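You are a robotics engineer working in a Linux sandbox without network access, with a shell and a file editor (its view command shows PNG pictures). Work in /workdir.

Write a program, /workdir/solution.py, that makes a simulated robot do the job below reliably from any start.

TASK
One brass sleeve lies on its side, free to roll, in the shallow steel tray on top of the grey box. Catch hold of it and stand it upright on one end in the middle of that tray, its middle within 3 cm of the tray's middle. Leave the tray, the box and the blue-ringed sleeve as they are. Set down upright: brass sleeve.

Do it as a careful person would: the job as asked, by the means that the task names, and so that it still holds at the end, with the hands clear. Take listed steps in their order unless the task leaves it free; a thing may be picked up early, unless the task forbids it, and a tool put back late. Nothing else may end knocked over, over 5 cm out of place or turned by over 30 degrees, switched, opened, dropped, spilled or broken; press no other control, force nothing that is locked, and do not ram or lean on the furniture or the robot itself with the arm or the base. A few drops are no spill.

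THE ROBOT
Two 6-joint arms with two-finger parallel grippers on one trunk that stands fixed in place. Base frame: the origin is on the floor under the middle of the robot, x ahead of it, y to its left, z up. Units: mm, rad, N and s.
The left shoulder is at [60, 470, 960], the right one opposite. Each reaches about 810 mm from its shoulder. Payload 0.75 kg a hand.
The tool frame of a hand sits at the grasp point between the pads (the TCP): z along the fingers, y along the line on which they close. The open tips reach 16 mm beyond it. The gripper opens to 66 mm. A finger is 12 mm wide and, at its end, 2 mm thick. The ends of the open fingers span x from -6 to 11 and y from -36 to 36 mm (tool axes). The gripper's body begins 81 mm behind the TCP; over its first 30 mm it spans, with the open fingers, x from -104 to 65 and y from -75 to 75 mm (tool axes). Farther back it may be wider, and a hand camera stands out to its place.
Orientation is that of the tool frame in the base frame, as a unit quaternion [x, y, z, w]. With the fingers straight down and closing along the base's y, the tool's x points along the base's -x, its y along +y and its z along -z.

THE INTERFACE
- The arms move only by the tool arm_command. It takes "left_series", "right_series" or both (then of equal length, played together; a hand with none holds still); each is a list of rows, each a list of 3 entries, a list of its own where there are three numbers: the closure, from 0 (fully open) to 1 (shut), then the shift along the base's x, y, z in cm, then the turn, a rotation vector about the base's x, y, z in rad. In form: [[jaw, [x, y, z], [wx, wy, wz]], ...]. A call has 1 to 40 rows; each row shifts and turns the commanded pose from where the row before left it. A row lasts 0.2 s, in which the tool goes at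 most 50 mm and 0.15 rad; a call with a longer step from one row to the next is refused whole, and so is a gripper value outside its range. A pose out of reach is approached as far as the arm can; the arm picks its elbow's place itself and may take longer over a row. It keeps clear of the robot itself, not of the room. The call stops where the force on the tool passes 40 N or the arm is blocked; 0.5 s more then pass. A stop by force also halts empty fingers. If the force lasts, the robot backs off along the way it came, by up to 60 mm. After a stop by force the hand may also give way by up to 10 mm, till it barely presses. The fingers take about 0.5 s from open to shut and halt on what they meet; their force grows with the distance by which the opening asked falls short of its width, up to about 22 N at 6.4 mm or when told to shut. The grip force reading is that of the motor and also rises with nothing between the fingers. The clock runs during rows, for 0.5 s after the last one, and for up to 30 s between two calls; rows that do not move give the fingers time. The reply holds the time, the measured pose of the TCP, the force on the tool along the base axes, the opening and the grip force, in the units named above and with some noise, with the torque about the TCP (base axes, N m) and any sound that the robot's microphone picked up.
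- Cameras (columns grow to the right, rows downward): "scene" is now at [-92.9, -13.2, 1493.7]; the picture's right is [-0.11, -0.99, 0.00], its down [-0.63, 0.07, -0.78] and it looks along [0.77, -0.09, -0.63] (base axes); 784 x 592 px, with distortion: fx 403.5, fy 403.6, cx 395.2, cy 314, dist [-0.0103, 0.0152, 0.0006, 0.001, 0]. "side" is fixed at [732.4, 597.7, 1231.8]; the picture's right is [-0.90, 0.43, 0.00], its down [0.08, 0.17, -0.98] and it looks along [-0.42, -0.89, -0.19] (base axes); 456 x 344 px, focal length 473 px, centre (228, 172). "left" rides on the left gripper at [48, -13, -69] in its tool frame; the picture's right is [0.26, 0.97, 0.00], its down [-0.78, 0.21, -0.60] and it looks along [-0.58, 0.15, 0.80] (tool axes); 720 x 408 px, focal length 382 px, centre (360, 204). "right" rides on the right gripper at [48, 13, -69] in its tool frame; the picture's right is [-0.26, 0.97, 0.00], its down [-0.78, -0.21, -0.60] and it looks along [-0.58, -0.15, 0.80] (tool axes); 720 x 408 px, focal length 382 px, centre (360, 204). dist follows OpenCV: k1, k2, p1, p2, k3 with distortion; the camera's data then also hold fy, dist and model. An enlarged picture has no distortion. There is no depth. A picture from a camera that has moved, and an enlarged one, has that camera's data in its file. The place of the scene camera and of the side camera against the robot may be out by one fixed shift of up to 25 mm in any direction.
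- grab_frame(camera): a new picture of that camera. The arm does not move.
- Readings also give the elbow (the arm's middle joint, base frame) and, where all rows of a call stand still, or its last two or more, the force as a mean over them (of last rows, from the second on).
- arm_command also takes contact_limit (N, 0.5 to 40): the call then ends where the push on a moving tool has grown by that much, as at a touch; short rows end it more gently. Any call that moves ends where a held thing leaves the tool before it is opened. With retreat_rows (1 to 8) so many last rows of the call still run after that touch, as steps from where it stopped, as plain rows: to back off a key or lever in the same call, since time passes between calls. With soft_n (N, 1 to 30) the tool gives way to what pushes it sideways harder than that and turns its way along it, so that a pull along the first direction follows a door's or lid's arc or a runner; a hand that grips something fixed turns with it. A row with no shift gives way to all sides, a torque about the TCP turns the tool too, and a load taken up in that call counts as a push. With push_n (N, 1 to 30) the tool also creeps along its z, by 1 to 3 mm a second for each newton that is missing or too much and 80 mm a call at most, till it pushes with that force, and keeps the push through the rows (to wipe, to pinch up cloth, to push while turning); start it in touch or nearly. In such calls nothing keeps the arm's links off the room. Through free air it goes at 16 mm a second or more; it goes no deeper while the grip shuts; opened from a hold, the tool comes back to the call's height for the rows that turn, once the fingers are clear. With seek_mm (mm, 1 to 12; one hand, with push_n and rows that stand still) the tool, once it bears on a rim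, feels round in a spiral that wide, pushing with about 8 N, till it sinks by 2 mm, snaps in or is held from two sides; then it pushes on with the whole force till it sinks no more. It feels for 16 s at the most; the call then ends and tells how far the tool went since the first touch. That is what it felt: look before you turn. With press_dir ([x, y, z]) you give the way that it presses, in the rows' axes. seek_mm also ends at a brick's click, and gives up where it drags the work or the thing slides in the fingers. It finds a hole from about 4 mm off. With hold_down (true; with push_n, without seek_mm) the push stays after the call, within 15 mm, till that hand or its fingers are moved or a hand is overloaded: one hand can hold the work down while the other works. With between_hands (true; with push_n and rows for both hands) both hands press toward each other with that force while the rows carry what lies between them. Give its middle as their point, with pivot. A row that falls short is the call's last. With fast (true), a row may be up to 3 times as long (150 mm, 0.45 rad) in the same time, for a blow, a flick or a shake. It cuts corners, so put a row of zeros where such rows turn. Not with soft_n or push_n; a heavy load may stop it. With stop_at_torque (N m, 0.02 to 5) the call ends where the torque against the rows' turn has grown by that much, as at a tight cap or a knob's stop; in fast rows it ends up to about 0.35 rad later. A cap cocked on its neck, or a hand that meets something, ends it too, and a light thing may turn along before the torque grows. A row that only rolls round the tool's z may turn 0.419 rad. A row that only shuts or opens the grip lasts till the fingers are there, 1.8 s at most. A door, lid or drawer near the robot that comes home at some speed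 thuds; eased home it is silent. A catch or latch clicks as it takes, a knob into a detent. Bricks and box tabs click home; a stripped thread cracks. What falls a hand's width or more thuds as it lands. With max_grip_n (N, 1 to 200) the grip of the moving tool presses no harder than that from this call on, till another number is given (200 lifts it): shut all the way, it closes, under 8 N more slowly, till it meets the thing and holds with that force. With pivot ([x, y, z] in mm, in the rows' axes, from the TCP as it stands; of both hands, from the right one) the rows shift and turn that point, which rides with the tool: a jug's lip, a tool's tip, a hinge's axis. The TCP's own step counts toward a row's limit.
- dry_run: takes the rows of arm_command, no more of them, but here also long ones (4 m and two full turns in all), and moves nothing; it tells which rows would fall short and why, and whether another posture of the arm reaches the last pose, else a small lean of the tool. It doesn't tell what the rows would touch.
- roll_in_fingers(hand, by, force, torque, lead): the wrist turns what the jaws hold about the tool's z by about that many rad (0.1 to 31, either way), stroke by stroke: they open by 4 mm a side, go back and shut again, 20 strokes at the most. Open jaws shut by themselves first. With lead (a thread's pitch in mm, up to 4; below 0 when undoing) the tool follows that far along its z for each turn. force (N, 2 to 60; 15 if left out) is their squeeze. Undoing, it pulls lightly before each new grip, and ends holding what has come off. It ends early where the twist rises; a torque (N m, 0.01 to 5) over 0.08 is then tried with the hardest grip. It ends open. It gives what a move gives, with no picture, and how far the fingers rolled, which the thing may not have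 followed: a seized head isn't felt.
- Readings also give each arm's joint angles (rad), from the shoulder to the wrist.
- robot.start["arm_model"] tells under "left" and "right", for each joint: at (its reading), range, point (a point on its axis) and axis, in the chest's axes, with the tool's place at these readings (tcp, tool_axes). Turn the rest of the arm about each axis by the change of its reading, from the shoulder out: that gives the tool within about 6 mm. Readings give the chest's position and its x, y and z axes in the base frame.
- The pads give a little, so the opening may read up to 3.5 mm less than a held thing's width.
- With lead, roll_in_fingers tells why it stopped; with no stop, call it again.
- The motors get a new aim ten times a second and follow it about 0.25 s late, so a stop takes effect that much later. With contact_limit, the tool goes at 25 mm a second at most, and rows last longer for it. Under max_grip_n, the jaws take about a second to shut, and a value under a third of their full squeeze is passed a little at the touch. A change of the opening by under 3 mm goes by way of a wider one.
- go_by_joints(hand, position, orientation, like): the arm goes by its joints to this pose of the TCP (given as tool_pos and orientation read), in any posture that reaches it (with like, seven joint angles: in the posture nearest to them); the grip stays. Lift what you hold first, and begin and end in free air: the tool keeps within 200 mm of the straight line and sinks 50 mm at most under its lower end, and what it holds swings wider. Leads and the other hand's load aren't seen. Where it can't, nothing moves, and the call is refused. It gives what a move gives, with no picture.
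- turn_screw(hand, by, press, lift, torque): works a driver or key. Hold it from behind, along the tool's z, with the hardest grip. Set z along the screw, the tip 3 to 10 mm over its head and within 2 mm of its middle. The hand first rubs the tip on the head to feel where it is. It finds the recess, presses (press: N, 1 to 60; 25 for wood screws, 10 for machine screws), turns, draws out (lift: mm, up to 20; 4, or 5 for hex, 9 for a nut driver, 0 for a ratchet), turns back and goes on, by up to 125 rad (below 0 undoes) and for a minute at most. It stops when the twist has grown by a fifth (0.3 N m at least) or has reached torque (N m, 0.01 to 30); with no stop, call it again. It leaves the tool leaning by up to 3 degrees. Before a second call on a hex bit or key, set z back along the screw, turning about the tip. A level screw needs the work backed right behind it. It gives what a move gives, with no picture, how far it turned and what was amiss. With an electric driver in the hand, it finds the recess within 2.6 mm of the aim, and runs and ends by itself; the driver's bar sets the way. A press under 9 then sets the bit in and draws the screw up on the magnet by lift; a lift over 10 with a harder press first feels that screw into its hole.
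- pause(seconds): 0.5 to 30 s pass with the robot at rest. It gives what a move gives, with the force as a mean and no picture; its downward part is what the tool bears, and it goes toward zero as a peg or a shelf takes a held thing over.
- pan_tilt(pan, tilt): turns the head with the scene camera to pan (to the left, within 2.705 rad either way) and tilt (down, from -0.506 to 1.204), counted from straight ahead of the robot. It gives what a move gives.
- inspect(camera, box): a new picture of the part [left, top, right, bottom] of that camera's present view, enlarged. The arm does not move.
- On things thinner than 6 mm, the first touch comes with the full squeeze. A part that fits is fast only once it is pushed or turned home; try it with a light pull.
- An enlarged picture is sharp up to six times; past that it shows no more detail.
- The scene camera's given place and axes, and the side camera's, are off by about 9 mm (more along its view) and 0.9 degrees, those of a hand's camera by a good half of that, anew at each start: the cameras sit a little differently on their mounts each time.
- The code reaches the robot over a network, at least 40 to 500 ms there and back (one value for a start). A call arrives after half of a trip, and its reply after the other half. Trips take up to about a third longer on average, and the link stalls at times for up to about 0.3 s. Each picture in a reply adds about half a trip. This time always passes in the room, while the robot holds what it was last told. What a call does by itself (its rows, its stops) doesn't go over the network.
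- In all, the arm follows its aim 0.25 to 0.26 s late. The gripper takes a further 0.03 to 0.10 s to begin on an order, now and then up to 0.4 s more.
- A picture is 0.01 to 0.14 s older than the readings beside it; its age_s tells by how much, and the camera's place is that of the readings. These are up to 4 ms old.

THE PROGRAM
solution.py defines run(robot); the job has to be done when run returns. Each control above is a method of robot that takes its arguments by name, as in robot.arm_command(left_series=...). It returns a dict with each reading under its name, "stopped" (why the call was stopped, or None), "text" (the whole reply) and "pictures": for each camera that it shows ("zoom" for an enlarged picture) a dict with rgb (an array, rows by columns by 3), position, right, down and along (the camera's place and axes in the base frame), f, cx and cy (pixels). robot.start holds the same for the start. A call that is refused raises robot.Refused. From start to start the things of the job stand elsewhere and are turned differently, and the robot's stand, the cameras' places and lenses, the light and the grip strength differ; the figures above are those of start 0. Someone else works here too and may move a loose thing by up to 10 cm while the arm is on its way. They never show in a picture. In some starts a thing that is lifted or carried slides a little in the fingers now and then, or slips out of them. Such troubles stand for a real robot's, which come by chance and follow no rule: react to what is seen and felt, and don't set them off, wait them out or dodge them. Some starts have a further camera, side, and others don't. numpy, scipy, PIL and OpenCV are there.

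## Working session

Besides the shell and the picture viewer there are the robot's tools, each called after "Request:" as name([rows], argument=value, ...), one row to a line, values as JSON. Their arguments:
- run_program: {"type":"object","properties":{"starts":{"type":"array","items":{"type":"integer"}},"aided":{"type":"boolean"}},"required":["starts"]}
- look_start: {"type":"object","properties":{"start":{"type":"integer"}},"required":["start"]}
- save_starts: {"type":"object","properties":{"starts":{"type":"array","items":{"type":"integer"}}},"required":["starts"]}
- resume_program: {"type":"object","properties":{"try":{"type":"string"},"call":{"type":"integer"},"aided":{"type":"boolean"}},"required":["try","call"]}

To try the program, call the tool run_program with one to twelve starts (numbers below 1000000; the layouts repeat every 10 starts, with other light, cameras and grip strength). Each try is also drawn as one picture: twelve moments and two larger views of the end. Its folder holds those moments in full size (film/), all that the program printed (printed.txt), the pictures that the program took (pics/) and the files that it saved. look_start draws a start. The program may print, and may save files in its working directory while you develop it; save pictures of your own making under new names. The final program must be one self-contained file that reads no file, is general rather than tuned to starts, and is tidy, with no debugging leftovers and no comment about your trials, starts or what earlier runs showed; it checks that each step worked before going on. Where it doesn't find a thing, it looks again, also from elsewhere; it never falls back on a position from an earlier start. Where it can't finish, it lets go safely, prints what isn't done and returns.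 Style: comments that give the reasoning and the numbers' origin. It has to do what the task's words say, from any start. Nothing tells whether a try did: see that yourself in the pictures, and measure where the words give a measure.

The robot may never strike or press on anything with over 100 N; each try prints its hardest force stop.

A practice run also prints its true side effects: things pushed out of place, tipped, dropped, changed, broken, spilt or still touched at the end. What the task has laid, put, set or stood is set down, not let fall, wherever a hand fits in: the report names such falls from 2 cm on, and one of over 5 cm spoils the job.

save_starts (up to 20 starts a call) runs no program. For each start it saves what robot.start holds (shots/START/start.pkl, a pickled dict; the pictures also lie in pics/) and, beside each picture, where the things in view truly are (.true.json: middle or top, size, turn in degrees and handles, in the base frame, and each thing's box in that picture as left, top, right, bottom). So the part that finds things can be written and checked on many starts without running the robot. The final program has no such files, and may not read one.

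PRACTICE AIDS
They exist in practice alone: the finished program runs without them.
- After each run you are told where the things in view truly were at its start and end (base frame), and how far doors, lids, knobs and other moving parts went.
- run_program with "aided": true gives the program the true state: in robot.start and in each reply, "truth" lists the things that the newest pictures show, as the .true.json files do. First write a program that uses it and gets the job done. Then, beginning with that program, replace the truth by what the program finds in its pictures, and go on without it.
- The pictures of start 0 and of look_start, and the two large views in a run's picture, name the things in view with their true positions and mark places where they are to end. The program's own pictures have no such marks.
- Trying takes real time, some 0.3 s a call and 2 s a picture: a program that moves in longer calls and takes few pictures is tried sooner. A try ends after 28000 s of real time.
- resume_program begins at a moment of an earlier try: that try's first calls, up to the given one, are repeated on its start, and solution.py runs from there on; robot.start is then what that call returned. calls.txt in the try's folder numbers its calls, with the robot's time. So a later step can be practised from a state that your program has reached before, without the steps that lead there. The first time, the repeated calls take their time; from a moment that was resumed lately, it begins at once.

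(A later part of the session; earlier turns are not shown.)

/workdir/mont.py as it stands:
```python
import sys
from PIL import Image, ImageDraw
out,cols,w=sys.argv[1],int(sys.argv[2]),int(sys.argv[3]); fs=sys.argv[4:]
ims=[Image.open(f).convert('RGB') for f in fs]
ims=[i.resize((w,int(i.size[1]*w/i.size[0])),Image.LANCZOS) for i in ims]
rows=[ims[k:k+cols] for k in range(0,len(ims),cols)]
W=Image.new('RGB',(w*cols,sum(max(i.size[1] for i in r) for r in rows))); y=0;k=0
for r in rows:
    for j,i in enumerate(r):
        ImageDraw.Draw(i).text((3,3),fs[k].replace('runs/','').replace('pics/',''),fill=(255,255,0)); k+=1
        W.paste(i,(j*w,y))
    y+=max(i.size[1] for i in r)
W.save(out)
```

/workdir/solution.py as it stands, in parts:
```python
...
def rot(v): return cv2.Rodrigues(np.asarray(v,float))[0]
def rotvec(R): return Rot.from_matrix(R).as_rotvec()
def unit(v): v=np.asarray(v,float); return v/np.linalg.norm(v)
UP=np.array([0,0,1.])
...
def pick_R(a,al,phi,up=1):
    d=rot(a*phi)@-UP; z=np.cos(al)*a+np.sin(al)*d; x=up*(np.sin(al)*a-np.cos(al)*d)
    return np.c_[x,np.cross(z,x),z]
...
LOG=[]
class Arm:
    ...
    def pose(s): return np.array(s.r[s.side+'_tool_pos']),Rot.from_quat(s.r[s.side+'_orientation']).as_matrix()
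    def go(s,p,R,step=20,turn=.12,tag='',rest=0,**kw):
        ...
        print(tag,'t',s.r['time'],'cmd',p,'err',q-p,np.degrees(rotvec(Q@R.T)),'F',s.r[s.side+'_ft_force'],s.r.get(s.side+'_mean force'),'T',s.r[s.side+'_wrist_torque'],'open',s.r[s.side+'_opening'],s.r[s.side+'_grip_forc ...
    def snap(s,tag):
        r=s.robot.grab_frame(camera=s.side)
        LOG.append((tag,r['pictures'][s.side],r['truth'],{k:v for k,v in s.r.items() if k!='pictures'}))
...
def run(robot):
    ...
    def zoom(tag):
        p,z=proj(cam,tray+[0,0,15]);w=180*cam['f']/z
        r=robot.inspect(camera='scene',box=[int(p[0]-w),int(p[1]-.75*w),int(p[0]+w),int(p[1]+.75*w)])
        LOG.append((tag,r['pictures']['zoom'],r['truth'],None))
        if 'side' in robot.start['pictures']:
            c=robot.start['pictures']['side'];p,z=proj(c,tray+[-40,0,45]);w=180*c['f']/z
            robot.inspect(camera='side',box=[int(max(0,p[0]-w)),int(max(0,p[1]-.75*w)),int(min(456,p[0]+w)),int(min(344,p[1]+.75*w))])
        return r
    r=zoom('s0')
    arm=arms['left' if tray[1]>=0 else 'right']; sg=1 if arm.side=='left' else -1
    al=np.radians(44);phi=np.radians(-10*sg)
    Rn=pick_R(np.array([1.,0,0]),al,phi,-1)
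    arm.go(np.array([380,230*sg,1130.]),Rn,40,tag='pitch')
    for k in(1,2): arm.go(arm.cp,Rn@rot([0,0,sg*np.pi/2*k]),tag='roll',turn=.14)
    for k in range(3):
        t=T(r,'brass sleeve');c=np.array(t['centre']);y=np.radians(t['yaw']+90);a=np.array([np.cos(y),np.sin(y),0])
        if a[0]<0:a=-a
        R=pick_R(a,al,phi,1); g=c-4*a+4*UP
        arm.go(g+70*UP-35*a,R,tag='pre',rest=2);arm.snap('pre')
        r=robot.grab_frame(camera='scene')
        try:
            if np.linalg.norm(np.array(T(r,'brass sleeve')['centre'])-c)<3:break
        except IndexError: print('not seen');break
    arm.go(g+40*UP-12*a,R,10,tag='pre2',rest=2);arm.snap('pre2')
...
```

Request:
run_program(starts=[0,3], aided=true)

```text
start 0: the program ran to its end; ended at 70 s after 55 calls; force stops 0; side effects: none; picture: runs/004_start0/film.png
truly, at the start (base frame, mm): brass sleeve middle [515.0, 19.0, 1010.0], turned -90.0 degrees; blank tray top [570.0, 19.0, 983.0], turned -90.0 degrees; steel tray middle [570.0, 19.0, 990.0], turned -90.0 degrees; box lid middle [570.0, 19.0, 967.0], turned 0.0 degrees; shipping box middle [570.0, 19.0, 911.0], turned 0.0 degrees
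truly, at the end (base frame, mm): brass sleeve middle [580.0, 4.0, 1010.0], turned 47.0 degrees; blank tray top [570.0, 19.0, 983.0], turned -90.0 degrees; steel tray middle [570.0, 19.0, 990.0], turned -90.0 degrees; box lid middle [570.0, 19.0, 967.0], turned 0.0 degrees; shipping box middle [570.0, 19.0, 911.0], turned 0.0 degrees
truly, parts that move: parts scale tare button slides from 0 (shut) to 2 (open) mm: -0 at the start, -0 to -0 on the way, -0 at the end; slide back button slides from 0 (shut) to 4 (open) mm: -0 at the start, -0 to -0 on the way, -0 at the end
 0.0, 0.756, 0.037, 0.892, -0.031] None [([583.0, 8.0, 1010.0], 47.0, 90)] []
lower t 51.3 cmd [ 570.   19. 1024.] err [1.6 1.4 4.7] [-1.1  0.1 -0.8] F [19.9, -18.3, 14.5] [20.31, -17.44, 15.18] T [0.29, 0.23, 0.02] open 53.3 20.5 [0.712, 0.716, 0.0, 0.777, 0.037, 0.871, -0.031] None [([583.0, 8.0, 1010.0], 47.0, 90)] []
lower t 52.7 cmd [ 570.   19. 1021.] err [1.7 1.4 7.6] [-1.2 -0.  -0.8] F [18.8, -16.0, 15.4] [18.81, -15.97, 15.58] T [0.28, 0.26, -0.02] open 53.2 19.8 [0.712, 0.714, 0.0, 0.78, 0.037, 0.867, -0.031] None [([583.0, 8.0, 1010.0], 47.0, 90)] []
lower t 54.1 cmd [ 570.   19. 1018.] err [ 1.7  1.4 10.5] [-1.3 -0.1 -0.7] F [18.1, -15.3, 16.6] [18.01, -15.67, 16.67] T [0.25, 0.24, 0.0] open 53.3 19.6 [0.712, 0.71, 0.0, 0.791, 0.037, 0.855, -0.031] None [([584.0, 8.0, 1010.0], 47.0, 90)] []
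lower t 55.5 cmd [ 570.   19. 1015.] err [ 1.9  1.5 13.3] [-1.5 -0.4 -0.7] F [16.3, -14.4, 17.7] [17.29, -14.78, 17.26] T [0.28, 0.22, 0.03] open 53.3 19.8 [0.712, 0.707, 0.0, 0.801, 0.037, 0.845, -0.031] None [([584.0, 8.0, 1010.0], 47.0, 90)] []
lower t 56.9 cmd [ 570.   19. 1012.] err [ 2.1  1.5 16.1] [-1.7 -0.5 -0.7] F [15.8, -14.0, 18.0] [16.27, -14.06, 18.12] T [0.28, 0.26, 0.06] open 53.3 20.4 [0.712, 0.703, 0.0, 0.808, 0.037, 0.838, -0.031] None [([584.0, 8.0, 1010.0], 47.0, 90)] []
lower t 58.3 cmd [ 570.   19. 1009.] err [ 2.1  1.5 17.6] [-1.9 -0.7 -0.7] F [15.0, -14.1, 17.6] [15.88, -13.69, 18.6] T [0.33, 0.24, -0.04] open 53.2 20.4 [0.712, 0.702, 0.0, 0.819, 0.038, 0.826, -0.033] None [([584.0, 7.0, 1010.0], 47.0, 90)] []
ease t 61.2 cmd [ 570.   19. 1015.] err [ 1.8  1.6 11.7] [-1.8 -0.6 -0.6] F [-3.3, 2.2, 4.6] [-3.08, 2.93, 4.08] T [-0.37, -0.43, 0.05] open 53.3 20.0 [0.712, 0.7, 0.0, 0.819, 0.038, 0.827, -0.033] None [([584.0, 7.0, 1010.0], 47.0, 90)] []
open t 62.6 cmd [ 570.   19. 1015.] err [0.3 3.7 0.8] [-0.3  0.7 -0.7] F [-9.1, 8.0, -1.4] [-7.29, 7.05, 0.29] T [-0.1, -0.2, -0.01] open 65.9 0.1 [0.712, 0.712, 0.0, 0.819, 0.031, 0.85, -0.031] None [([588.0, 12.0, 1010.0], 47.0, 90)] []
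back t 65.5 cmd [ 528.4   55.8 1072.5] err [  4.4  -1.5 -21.9] [ 0.8  2.2 -0.6] F [20.8, -17.4, 3.3] None T [-0.2, -0.28, 0.04] open 65.9 0.0 [0.714, 0.501, 0.0, 1.051, 0.035, 0.86, -0.028] None [([580.0, 4.0, 1010.0], 47.0, 90)] []
away t 68.5 cmd [ 380.  260. 1130.] err [ 5.1 -0.6 -0.9] [-0.2  1.3 -0.6] F [10.8, -8.5, 5.5] None T [-0.08, -0.31, 0.11] open 65.9 0.1 [0.478, -0.346, 0.0, 1.874, 0.243, 0.894, -0.333] None [([580.0, 4.0, 1010.0], 47.0, 90)] []

start 3: the program ran to its end; ended at 57 s after 55 calls; force stops 0; side effects: none; picture: runs/004_start3/film.png
truly, at the start (base frame, mm): brass sleeve middle [465.0, -34.0, 1010.0], turned -90.0 degrees; blank tray top [520.0, -34.0, 983.0], turned -90.0 degrees; steel tray middle [520.0, -34.0, 990.0], turned -90.0 degrees; box lid middle [520.0, -34.0, 967.0], turned 0.0 degrees; shipping box middle [520.0, -34.0, 911.0], turned 0.0 degrees; parts scale tare button middle [679.0, -199.0, 869.0], slid to -0.0 (shut 0.0, open 2.0)
truly, at the end (base frame, mm): brass sleeve middle [529.0, -13.0, 1010.0], turned 138.0 degrees; blank tray top [520.0, -34.0, 983.0], turned -90.0 degrees; steel tray middle [520.0, -34.0, 990.0], turned -90.0 degrees; box lid middle [520.0, -34.0, 967.0], turned 0.0 degrees; shipping box middle [520.0, -34.0, 911.0], turned 0.0 degrees; parts scale tare button middle [679.0, -199.0, 869.0], slid to -0.0 (shut 0.0, open 2.0)
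truly, parts that move: parts scale tare button slides from 0 (shut) to 2 (open) mm: -0 at the start, -0 to -0 on the way, -0 at the end; slide back button slides from 0 (shut) to 4 (open) mm: -0 at the start, -0 to -0 on the way, -0 at the end; slide out button slides from 0 (shut) to 4 (open) mm: -0 at the start, -0 to -0 on the way, -0 at the end
8, 0.035, 0.731, -0.031] None [([531.0, -15.0, 1010.0], 138.0, 90)] []
lower t 42.3 cmd [ 520.  -34. 1024.] err [1.1 0.7 7.1] [0.8 0.2 0.7] F [11.1, 10.4, 13.2] [11.14, 10.65, 14.13] T [-0.44, 0.26, 0.04] open 53.2 21.5 [0.75, 0.499, 0.0, 1.141, 0.035, 0.726, -0.031] None [([531.0, -15.0, 1010.0], 138.0, 90)] []
lower t 43.5 cmd [ 520.  -34. 1021.] err [1.3 0.7 9.9] [1.1 0.  0.7] F [10.2, 8.8, 14.3] [10.28, 10.17, 15.13] T [-0.41, 0.27, 0.01] open 53.2 21.3 [0.75, 0.497, 0.0, 1.148, 0.035, 0.716, -0.031] None [([532.0, -15.0, 1010.0], 138.0, 90)] []
lower t 44.7 cmd [ 520.  -34. 1018.] err [ 1.7  0.4 12.8] [ 1.4 -0.5  0.6] F [12.3, 13.4, 16.4] [12.13, 11.93, 15.97] T [-0.41, 0.17, 0.01] open 53.2 22.0 [0.75, 0.492, 0.0, 1.161, 0.037, 0.698, -0.033] None [([532.0, -15.0, 1010.0], 138.0, 90)] []
lower t 45.9 cmd [ 520.  -34. 1015.] err [ 1.8  0.3 15.7] [ 1.6 -0.7  0.7] F [12.2, 12.1, 16.2] [12.16, 11.92, 16.55] T [-0.4, 0.2, 0.07] open 53.2 21.2 [0.75, 0.49, 0.0, 1.169, 0.037, 0.689, -0.033] None [([532.0, -15.0, 1010.0], 138.0, 90)] []
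lower t 47.1 cmd [ 520.  -34. 1012.] err [ 2.   0.2 18.4] [ 1.9 -0.9  0.6] F [10.2, 10.3, 17.4] [11.2, 10.99, 18.12] T [-0.34, 0.2, 0.02] open 53.2 20.8 [0.749, 0.487, 0.0, 1.176, 0.037, 0.679, -0.035] None [([532.0, -15.0, 1010.0], 138.0, 90)] []
lower t 48.4 cmd [ 520.  -34. 1009.] err [ 1.9  0.  21.3] [ 2.1 -1.   0.6] F [10.3, 10.5, 17.6] [10.18, 10.96, 18.7] T [-0.39, 0.17, 0.04] open 53.2 21.6 [0.749, 0.487, 0.0, 1.18, 0.038, 0.672, -0.035] None [([532.0, -15.0, 1010.0], 138.0, 90)] []
ease t 50.2 cmd [ 520.  -34. 1015.] err [ 1.5 -0.3 15.4] [ 1.9 -0.9  0.6] F [-8.6, -7.2, 2.7] [-8.17, -7.26, 2.82] T [0.36, -0.53, -0.03] open 53.2 21.2 [0.749, 0.485, 0.0, 1.178, 0.038, 0.677, -0.035] None [([532.0, -15.0, 1010.0], 138.0, 90)] []
open t 51.7 cmd [ 520.  -34. 1015.] err [ 0.6 -1.2  4.2] [0.7 0.3 0.6] F [-0.3, -0.6, 3.3] [-1.13, -1.43, 3.5] T [0.3, -0.26, -0.02] open 66.0 0.0 [0.749, 0.499, 0.0, 1.18, 0.038, 0.693, -0.035] None [([529.0, -13.0, 1010.0], 138.0, 90)] []
back t 54.0 cmd [ 479.7  -72.2 1072.5] err [  4.5   2.2 -17.5] [-0.7  2.   0.5] F [16.0, 14.7, 2.0] None T [0.31, -0.24, -0.02] open 66.0 0.0 [0.747, 0.318, 0.0, 1.33, 0.037, 0.761, -0.031] None [([529.0, -13.0, 1010.0], 138.0, 90)] []
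away t 56.4 cmd [ 380. -260. 1130.] err [ 5.4  2.6 -1.6] [0.2 1.4 0.7] F [11.3, 6.2, 5.9] None T [0.08, -0.37, -0.13] open 66.0 0.1 [0.468, -0.337, 0.0, 1.869, 0.278, 0.902, -0.386] None [([529.0, -13.0, 1010.0], 138.0, 90)] []
```

```bash
cd /workdir; head -22 runs/004_start0/printed.txt; echo; head -22 runs/004_start3/printed.txt; python3 mont.py pics/m4.png 4 400 $(ls runs/004_start0/pics/*.png | grep -v 000_ | grep -v scene)
```

```text
 t 1.7 cmd [ 270.  290. 1140.] err [ 3.8 -2.5  2.2] [-0.3  0.2 -0.1] F [9.9, -9.4, 7.4] None T [-0.28, -0.22, 0.02] open 65.9 0.1 [0.703, -0.218, 0.0, 1.532, 0.005, 1.838, 0.7] None [([515.0, 19.0, 1010.0], -90.0, 90)] []
 t 3.5 cmd [ 270. -290. 1140.] err [1.6 3.8 0.2] [-0.2  0.6 -0. ] F [8.0, 8.1, 10.0] None T [-0.34, 0.25, -0.01] open 65.9 0.0 [0.716, -0.216, 0.0, 1.538, 0.0, 1.841, 0.712] None [([515.0, 19.0, 1010.0], -90.0, 90)] []
pitch t 8.4 cmd [ 380.  230. 1130.] err [0.6 1.7 2. ] [-0.2  0.6 -0.3] F [5.0, -4.5, 7.3] None T [0.11, 0.21, 0.12] open 65.9 0.1 [0.873, -0.269, 0.0, 1.824, -0.585, 0.997, 1.115] None [([515.0, 19.0, 1010.0], -90.0, 90)] []
roll t 11.6 cmd [ 380.  230. 1130.] err [-2.   1.9  2.5] [-0.2  1.6 -0.2] F [-5.1, 6.7, -6.0] None T [-0.18, 0.01, -0.03] open 65.9 0.0 [0.874, -0.269, 0.0, 1.813, -0.567, 1.016, -0.466] None [([515.0, 19.0, 1010.0], -90.0, 90)] []
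roll t 15.0 cmd [ 380.  230. 1130.] err [-1.8  2.5  3.6] [0.8 1.1 1. ] F [-5.5, 7.6, -7.0] None T [-0.23, -0.12, -0.12] open 65.9 0.1 [0.888, -0.258, 0.0, 1.801, -0.599, 1.044, -2.009] None [([515.0, 19.0, 1010.0], -90.0, 90)] []
pre t 18.6 cmd [ 476.   19. 1084.] err [-0.9  2.9 -0.6] [1.5 1.4 0.9] F [-10.5, 17.5, -7.2] [-11.77, 19.99, -8.42] T [-0.08, -0.17, -0.04] open 65.9 0.0 [1.002, 0.574, 0.0, 0.846, -0.62, 1.215, -1.993] None [([515.0, 19.0, 1010.0], -90.0, 90)] []
pre2 t 21.5 cmd [ 499.   19. 1054.] err [-2.2  1.4  4. ] [1.3 1.3 0.5] F [-2.4, 1.9, 3.0] [-3.09, 2.45, 3.09] T [0.33, 0.13, 0.22] open 65.9 0.1 [0.969, 0.623, 0.0, 0.85, -0.614, 1.148, -1.991] None [([515.0, 19.0, 1010.0], -90.0, 90)] []
down t 24.7 cmd [ 513.2   17.6 1010. ] err [-1.7 -0.2  4.4] [1.  1.4 0.5] F [1.6, -4.2, 6.0] [1.79, -4.21, 6.7] T [0.2, 0.27, 0.2] open 65.9 0.1 [0.948, 0.667, 0.0, 0.92, -0.637, 1.042, -1.934] None [([515.0, 19.0, 1010.0], -90.0, 90)] []
shut t 27.7 cmd [ 513.2   17.6 1010. ] err [-1.1  0.6  3.2] [1.1 1.4 0.6] F [-3.3, 4.8, 2.9] [-1.49, 0.85, 4.73] T [0.06, 0.11, 0.09] open 54.0 21.7 [0.946, 0.667, 0.0, 0.922, -0.637, 1.04, -1.934] None [([515.0, 16.0, 1010.0], -90.0, 90)] []
lift t 30.3 cmd [ 513.2   17.6 1040. ] err [ -2.8   1.5 -13.8] [2.1 2.7 0.7] F [-13.0, 18.7, -10.5] [-16.01, 23.16, -11.68] T [-0.18, -0.12, -0.16] open 53.2 20.1 [0.946, 0.682, 0.0, 0.84, -0.599, 1.121, -1.997] None [([514.0, 18.0, 1019.0], -89.0, 89)] []
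turn t 32.8 cmd [ 527.4   18.  1041.2] err [ -1.7  -2.8 -19.9] [ 2.8  3.  -0.3] F [12.9, -18.3, 4.5] None T [0.27, 0.19, 0.14] open 53.2 20.0 [0.895, 0.682, 0.0, 0.848, -0.487, 1.018, -1.473] None [([529.0, 9.0, 1013.0], -64.0, 85)] []
turn t 34.8 cmd [ 541.6   18.3 1042.5] err [ -2.5  -4.5 -20.7] [ 2.7  2.5 -1.8] F [13.1, -19.3, 4.6] None T [0.4, -0.02, 0.01] open 53.3 20.7 [0.838, 0.677, 0.0, 0.852, -0.325, 0.932, -0.998] None [([547.0, 2.0, 1010.0], -23.0, 90)] []
turn t 38.2 cmd [ 555.8   18.6 1043.8] err [ -1.5   3.4 -12. ] [ 1.5  2.4 -1.2] F [-13.3, 13.9, -6.7] None T [0.39, 0.29, 0.07] open 53.3 20.6 [0.77, 0.679, 0.0, 0.815, -0.138, 0.92, -0.522] None [([565.0, 9.0, 1019.0], 20.0, 72)] []
turn t 40.2 cmd [ 570.   19. 1045.] err [ -0.8   2.9 -11.4] [ 0.9  1.6 -1.1] F [-26.7, 23.0, -13.8] None T [-0.1, -0.26, -0.01] open 53.3 20.4 [0.714, 0.744, 0.0, 0.691, 0.031, 0.97, -0.035] None [([581.0, 10.0, 1017.0], 47.0, 76)] []
lower t 42.9 cmd [ 570.   19. 1042.] err [-0.2  2.3 -8.7] [ 0.4  1.5 -1.1] F [5.2, -4.2, 3.9] [3.91, -3.03, 2.35] T [0.38, 0.35, -0.06] open 53.3 19.9 [0.714, 0.745, 0.0, 0.689, 0.033, 0.967, -0.033] None [([582.0, 9.0, 1017.0], 47.0, 78)] []
lower t 44.3 cmd [ 570.   19. 1039.] err [  1.    1.5 -10. ] [ 0.3  1.5 -0.9] F [14.7, -13.5, 8.1] [13.68, -11.63, 7.88] T [0.33, 0.33, -0.02] open 53.2 20.1 [0.714, 0.747, 0.0, 0.703, 0.035, 0.949, -0.033] None [([583.0, 8.0, 1010.0], 47.0, 90)] []
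lower t 45.7 cmd [ 570.   19. 1036.] err [ 1.4  1.  -7. ] [-0.   1.2 -0.9] F [19.3, -17.0, 11.7] [19.94, -17.51, 12.82] T [0.39, 0.3, -0.04] open 53.3 20.4 [0.714, 0.744, 0.0, 0.712, 0.037, 0.935, -0.033] None [([583.0, 8.0, 1010.0], 47.0, 90)] []
lower t 47.1 cmd [ 570.   19. 1033.] err [ 1.5  1.  -4.1] [-0.3  0.9 -0.9] F [18.1, -16.4, 13.5] [18.94, -16.73, 13.4] T [0.38, 0.3, -0.01] open 53.2 19.9 [0.712, 0.738, 0.0, 0.724, 0.037, 0.922, -0.033] None [([583.0, 8.0, 1010.0], 47.0, 90)] []
lower t 48.5 cmd [ 570.   19. 1030.] err [ 1.6  1.1 -1.2] [-0.5  0.6 -0.9] F [20.1, -17.6, 13.5] [19.61, -16.09, 14.25] T [0.32, 0.3, -0.06] open 53.3 20.4 [0.712, 0.73, 0.0, 0.747, 0.037, 0.901, -0.031] None [([583.0, 8.0, 1010.0], 47.0, 90)] []
lower t 49.9 cmd [ 570.   19. 1027.] err [1.6 1.2 1.8] [-0.8  0.3 -0.8] F [18.6, -16.2, 13.7] [20.3, -17.08, 14.54] T [0.31, 0.26, 0.02] open 53.2 20.0 [0.712, 0.724, 0.0, 0.756, 0.037, 0.892, -0.031] None [([583.0, 8.0, 1010.0], 47.0, 90)] []
lower t 51.3 cmd [ 570.   19. 1024.] err [1.6 1.4 4.7] [-1.1  0.1 -0.8] F [19.9, -18.3, 14.5] [20.31, -17.44, 15.18] T [0.29, 0.23, 0.02] open 53.3 20.5 [0.712, 0.716, 0.0, 0.777, 0.037, 0.871, -0.031] None [([583.0, 8.0, 1010.0], 47.0, 90)] []
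lower t 52.7 cmd [ 570.   19. 1021.] err [1.7 1.4 7.6] [-1.2 -0.  -0.8] F [18.8, -16.0, 15.4] [18.81, -15.97, 15.58] T [0.28, 0.26, -0.02] open 53.2 19.8 [0.712, 0.714, 0.0, 0.78, 0.037, 0.867, -0.031] None [([583.0, 8.0, 1010.0], 47.0, 90)] []

 t 1.6 cmd [ 270.  290. 1140.] err [ 3.  -3.3  2.6] [-0.2  0.1 -0.1] F [9.0, -7.7, 7.5] None T [-0.35, -0.31, 0.0] open 66.0 0.0 [0.709, -0.218, 0.0, 1.531, 0.003, 1.84, 0.707] None [([465.0, -34.0, 1010.0], -90.0, 90)] []
 t 3.2 cmd [ 270. -290. 1140.] err [ 3.5  3.1 -0.5] [ 0.1  0.5 -0.1] F [10.6, 9.4, 7.7] None T [0.3, -0.3, -0.01] open 66.0 0.1 [0.705, -0.216, 0.0, 1.539, 0.007, 1.836, 0.705] None [([465.0, -34.0, 1010.0], -90.0, 90)] []
pitch t 6.8 cmd [ 380. -230. 1130.] err [-0.8 -0.2  0.1] [-0.   0.4  0. ] F [5.8, 5.8, 6.5] None T [-0.15, 0.31, -0.16] open 66.0 0.0 [0.885, -0.265, 0.0, 1.827, -0.599, 1.0, 1.134] None [([465.0, -34.0, 1010.0], -90.0, 90)] []
roll t 9.9 cmd [ 380. -230. 1130.] err [-2.  -1.6 -1.2] [-0.1  1.7  0.3] F [-3.6, -6.2, -5.8] None T [0.17, 0.01, 0.07] open 66.0 0.0 [0.874, -0.265, 0.0, 1.822, -0.571, 1.011, -0.461] None [([465.0, -34.0, 1010.0], -90.0, 90)] []
roll t 12.9 cmd [ 380. -230. 1130.] err [-2.1 -2.2  1. ] [-0.7  1.6 -0.8] F [-2.9, -3.5, -0.7] None T [-0.08, 0.3, -0.24] open 66.0 0.1 [0.887, -0.258, 0.0, 1.806, -0.592, 1.04, -2.011] None [([465.0, -34.0, 1010.0], -90.0, 90)] []
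pre t 16.1 cmd [ 426.  -34. 1084.] err [-0.9 -2.4 -2. ] [-1.3  1.3 -0.8] F [-9.9, -20.9, -8.9] [-8.71, -18.61, -7.81] T [0.26, -0.2, 0.25] open 66.0 0.1 [1.075, 0.396, 0.0, 1.145, -0.679, 1.157, -1.85] None [([465.0, -34.0, 1010.0], -90.0, 90)] []
pre2 t 18.2 cmd [ 449.  -34. 1054.] err [-2.4  0.   2.8] [-0.8  1.1 -0.4] F [0.4, 3.6, 6.7] [1.06, 3.76, 6.66] T [-0.27, 0.3, -0.26] open 66.0 0.0 [1.037, 0.442, 0.0, 1.159, -0.682, 1.08, -1.841] None [([465.0, -34.0, 1010.0], -90.0, 90)] []
down t 21.0 cmd [ 463.4  -34.  1011.2] err [-2.1 -1.4  4.4] [-0.9  0.8 -0.4] F [0.2, 4.0, 6.3] [0.51, 2.85, 7.37] T [-0.36, 0.14, -0.26] open 66.0 0.1 [1.011, 0.483, 0.0, 1.232, -0.721, 0.979, -1.777] None [([466.0, -32.0, 1010.0], -87.0, 90)] []
shut t 22.8 cmd [ 463.4  -34.  1011.2] err [-1.1 -1.6  3.5] [-1.   0.8 -0.6] F [-4.3, -9.0, 2.9] [-2.16, -3.52, 4.3] T [0.35, -0.01, 0.26] open 53.6 22.0 [1.011, 0.485, 0.0, 1.232, -0.724, 0.977, -1.773] None [([466.0, -26.0, 1010.0], -85.0, 90)] []
lift t 25.0 cmd [ 463.4  -34.  1041.2] err [ -3.7  -1.8 -14.1] [-2.1  2.5 -0.7] F [-13.0, -20.6, -11.9] [-12.65, -20.38, -11.74] T [0.24, -0.24, 0.23] open 53.3 20.9 [1.011, 0.49, 0.0, 1.168, -0.67, 1.047, -1.845] None [([463.0, -27.0, 1021.0], -87.0, 90)] []
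turn t 27.5 cmd [ 477.5  -34.  1042.2] err [ -1.5   3.1 -22.5] [-3.   2.9  0.4] F [13.8, 22.3, 3.0] None T [-0.33, 0.16, -0.2] open 53.3 21.4 [0.953, 0.49, 0.0, 1.182, -0.562, 0.92, -1.34] None [([479.0, -18.0, 1012.0], -110.0, 87)] []
turn t 29.3 cmd [ 491.7  -34.  1043.1] err [ -1.2   4.5 -21.8] [-2.8  2.6  1.4] F [15.0, 22.1, 3.6] None T [-0.49, 0.0, -0.05] open 53.3 21.7 [0.888, 0.482, 0.0, 1.187, -0.398, 0.817, -0.885] None [([497.0, -12.0, 1010.0], -150.0, 90)] []
turn t 31.6 cmd [ 505.9  -34.  1044. ] err [ -0.4  -2.4 -17.3] [-2.2  2.4  1.3] F [-1.0, -2.6, -4.2] None T [-0.58, 0.23, -0.02] open 53.3 21.1 [0.813, 0.478, 0.0, 1.175, -0.183, 0.773, -0.468] None [([517.0, -19.0, 1010.0], 166.0, 90)] []
turn t 33.4 cmd [ 520.  -34. 1045.] err [ -3.2  -2.2 -12.5] [-1.1  1.7  0.9] F [-11.6, -9.4, -6.6] None T [-0.42, 0.33, 0.02] open 53.0 21.2 [0.754, 0.503, 0.0, 1.112, 0.024, 0.796, -0.031] None [([527.0, -19.0, 1011.0], 139.0, 91)] []
lower t 35.0 cmd [ 520.  -34. 1042.] err [-2.  -1.4 -8.7] [-0.7  1.4  0.8] F [-3.5, -2.9, 0.6] [-2.64, -2.22, -0.26] T [-0.37, 0.36, 0.04] open 53.2 21.3 [0.752, 0.503, 0.0, 1.112, 0.026, 0.785, -0.03] None [([529.0, -18.0, 1012.0], 138.0, 93)] []
lower t 36.3 cmd [ 520.  -34. 1039.] err [-0.9 -0.4 -5.9] [-0.4  1.   0.8] F [3.9, 3.5, 4.8] [3.61, 3.46, 4.17] T [-0.33, 0.37, 0.04] open 53.2 21.5 [0.752, 0.504, 0.0, 1.115, 0.026, 0.773, -0.028] None [([530.0, -17.0, 1012.0], 138.0, 92)] []
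lower t 37.5 cmd [ 520.  -34. 1036.] err [-0.6 -0.5 -4.8] [-0.2  0.9  0.8] F [4.8, 5.6, 5.9] [5.87, 5.4, 5.63] T [-0.39, 0.42, 0.05] open 53.2 21.4 [0.752, 0.504, 0.0, 1.124, 0.026, 0.761, -0.028] None [([530.0, -16.0, 1010.0], 138.0, 90)] []
lower t 38.7 cmd [ 520.  -34. 1033.] err [ 0.   0.2 -1.8] [0.  0.7 0.7] F [6.8, 6.7, 8.2] [7.33, 6.72, 8.44] T [-0.41, 0.38, 0.06] open 53.2 20.6 [0.752, 0.504, 0.0, 1.126, 0.028, 0.752, -0.028] None [([531.0, -16.0, 1010.0], 138.0, 90)] []
lower t 39.9 cmd [ 520.  -34. 1030.] err [0.8 0.9 1.1] [0.4 0.2 0.7] F [11.8, 12.0, 12.4] [12.02, 11.67, 12.02] T [-0.39, 0.32, 0.07] open 53.2 21.6 [0.752, 0.503, 0.0, 1.134, 0.028, 0.737, -0.028] None [([531.0, -15.0, 1010.0], 138.0, 90)] []
lower t 41.1 cmd [ 520.  -34. 1027.] err [1.  0.7 4.1] [0.8 0.3 0.7] F [12.9, 12.5, 12.9] [12.63, 12.12, 13.34] T [-0.37, 0.22, 0.02] open 53.2 21.5 [0.75, 0.501, 0.0, 1.138, 0.035, 0.731, -0.031] None [([531.0, -15.0, 1010.0], 138.0, 90)] []
lower t 42.3 cmd [ 520.  -34. 1024.] err [1.1 0.7 7.1] [0.8 0.2 0.7] F [11.1, 10.4, 13.2] [11.14, 10.65, 14.13] T [-0.44, 0.26, 0.04] open 53.2 21.5 [0.75, 0.499, 0.0, 1.141, 0.035, 0.726, -0.031] None [([531.0, -15.0, 1010.0], 138.0, 90)] []
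lower t 43.5 cmd [ 520.  -34. 1021.] err [1.3 0.7 9.9] [1.1 0.  0.7] F [10.2, 8.8, 14.3] [10.28, 10.17, 15.13] T [-0.41, 0.27, 0.01] open 53.2 21.3 [0.75, 0.497, 0.0, 1.148, 0.035, 0.716, -0.031] None [([532.0, -15.0, 1010.0], 138.0, 90)] []
```

View /workdir/pics/m4.png

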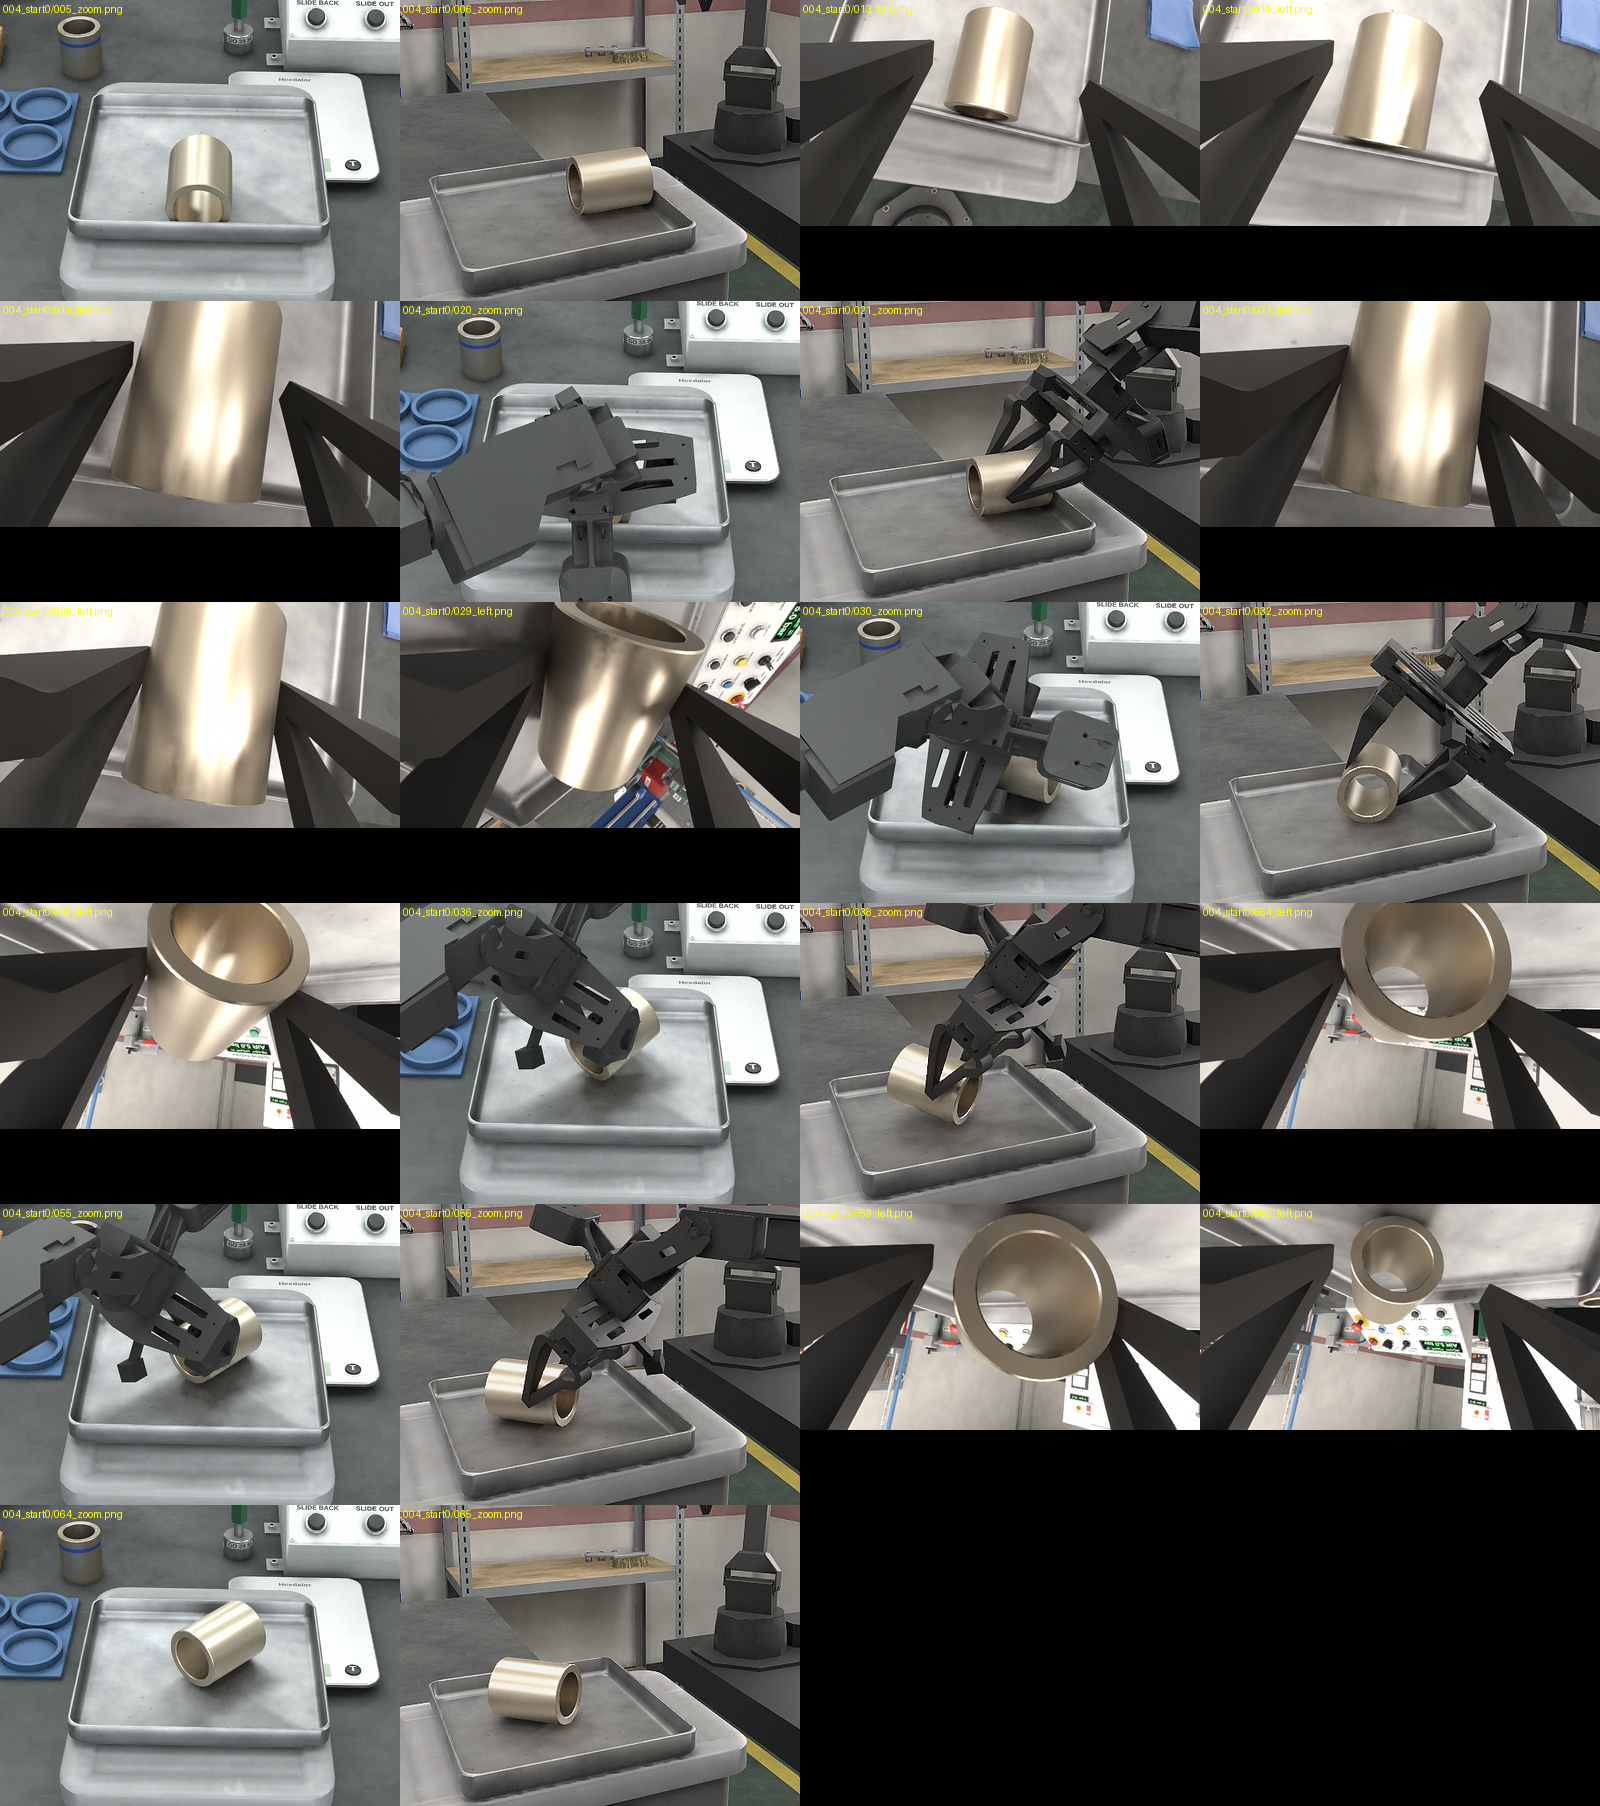

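```bash
cd /workdir; python3 - <<'E'
s=open('solution.py').read()
s=s.replace("    def snap(s,tag):","""    def settle(s,p,R,tag='',tol=2,n=4,**kw):
        for k in range(n):
            e=p-s.pose()[0]
            if k and np.linalg.norm(e)<tol: break
            s.go(s.cp+e,R,tag=tag+str(k),**kw)
    def snap(s,tag):""")
i=s.index("    for k in range(3):\n        t=T")
s=s[:i]+'''    off=[4,9,14][int(cam['f']*10)%3];print('off',off)
    for k in range(3):
        t=T(r,'brass sleeve');c=np.array(t['centre']);y=np.radians(t['yaw']+90);a=np.array([np.cos(y),np.sin(y),0])
        if a[0]<0:a=-a
        R=pick_R(a,al,phi,1); g=c-off*a+4*UP
        arm.settle(g+70*UP-25*a,R,tag='pre',n=1);arm.snap('pre')
        r=arm.r;r=dict(truth=LOG[-1][2])
        try:
            if np.linalg.norm(np.array(T(r,'brass sleeve')['centre'])-c)<3:break
        except IndexError: print('not seen');break
    arm.settle(g+40*UP-8*a,R,step=10,tag='pre2',n=1);arm.snap('pre2')
    arm.settle(g,R,step=6,tag='down');arm.snap('down')
    arm.jaw=1;arm.go(arm.cp,R,tag='shut',rest=2);arm.snap('shut')
    arm.settle(g+40*UP,R,step=6,tag='lift');arm.snap('lift')
    sh=arm.chain.pt[1];h=unit((tray-sh)*[1,1,0]);R1=pick_R(h,np.pi/2-al,0,-1)
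    top=tray+72*UP-8*h
    Rb=R1@rot([0,0,np.pi]);w=rotvec(Rb@R.T);p0=g+40*UP
    for k in(1,2,3,4):
        arm.settle(p0+(top-p0)*k/4,rot(w*k/4)@R@rot([0,0,-sg*np.pi*k/4]),tag='turn',n=1)
    arm.snap('top');zoom('stop')
    for k in range(12):
        arm.go(arm.cp-5*UP,R1,3,tag='lower',rest=2)
    arm.snap('set')
    arm.jaw=0;arm.go(arm.cp,R1,tag='open',rest=2);arm.snap('open')
    arm.go(arm.cp-80*R1[:,2]+20*UP,R1,10,tag='back');arm.snap('back')
    arm.go(np.array([330,290*sg,1130.]),R1,30,tag='away')
    zoom('send')
    pickle.dump(LOG,open('log.pkl','wb'))
    print(' '*2000)
'''
open('solution.py','w').write(s)
E
```

```text
(no output)
```

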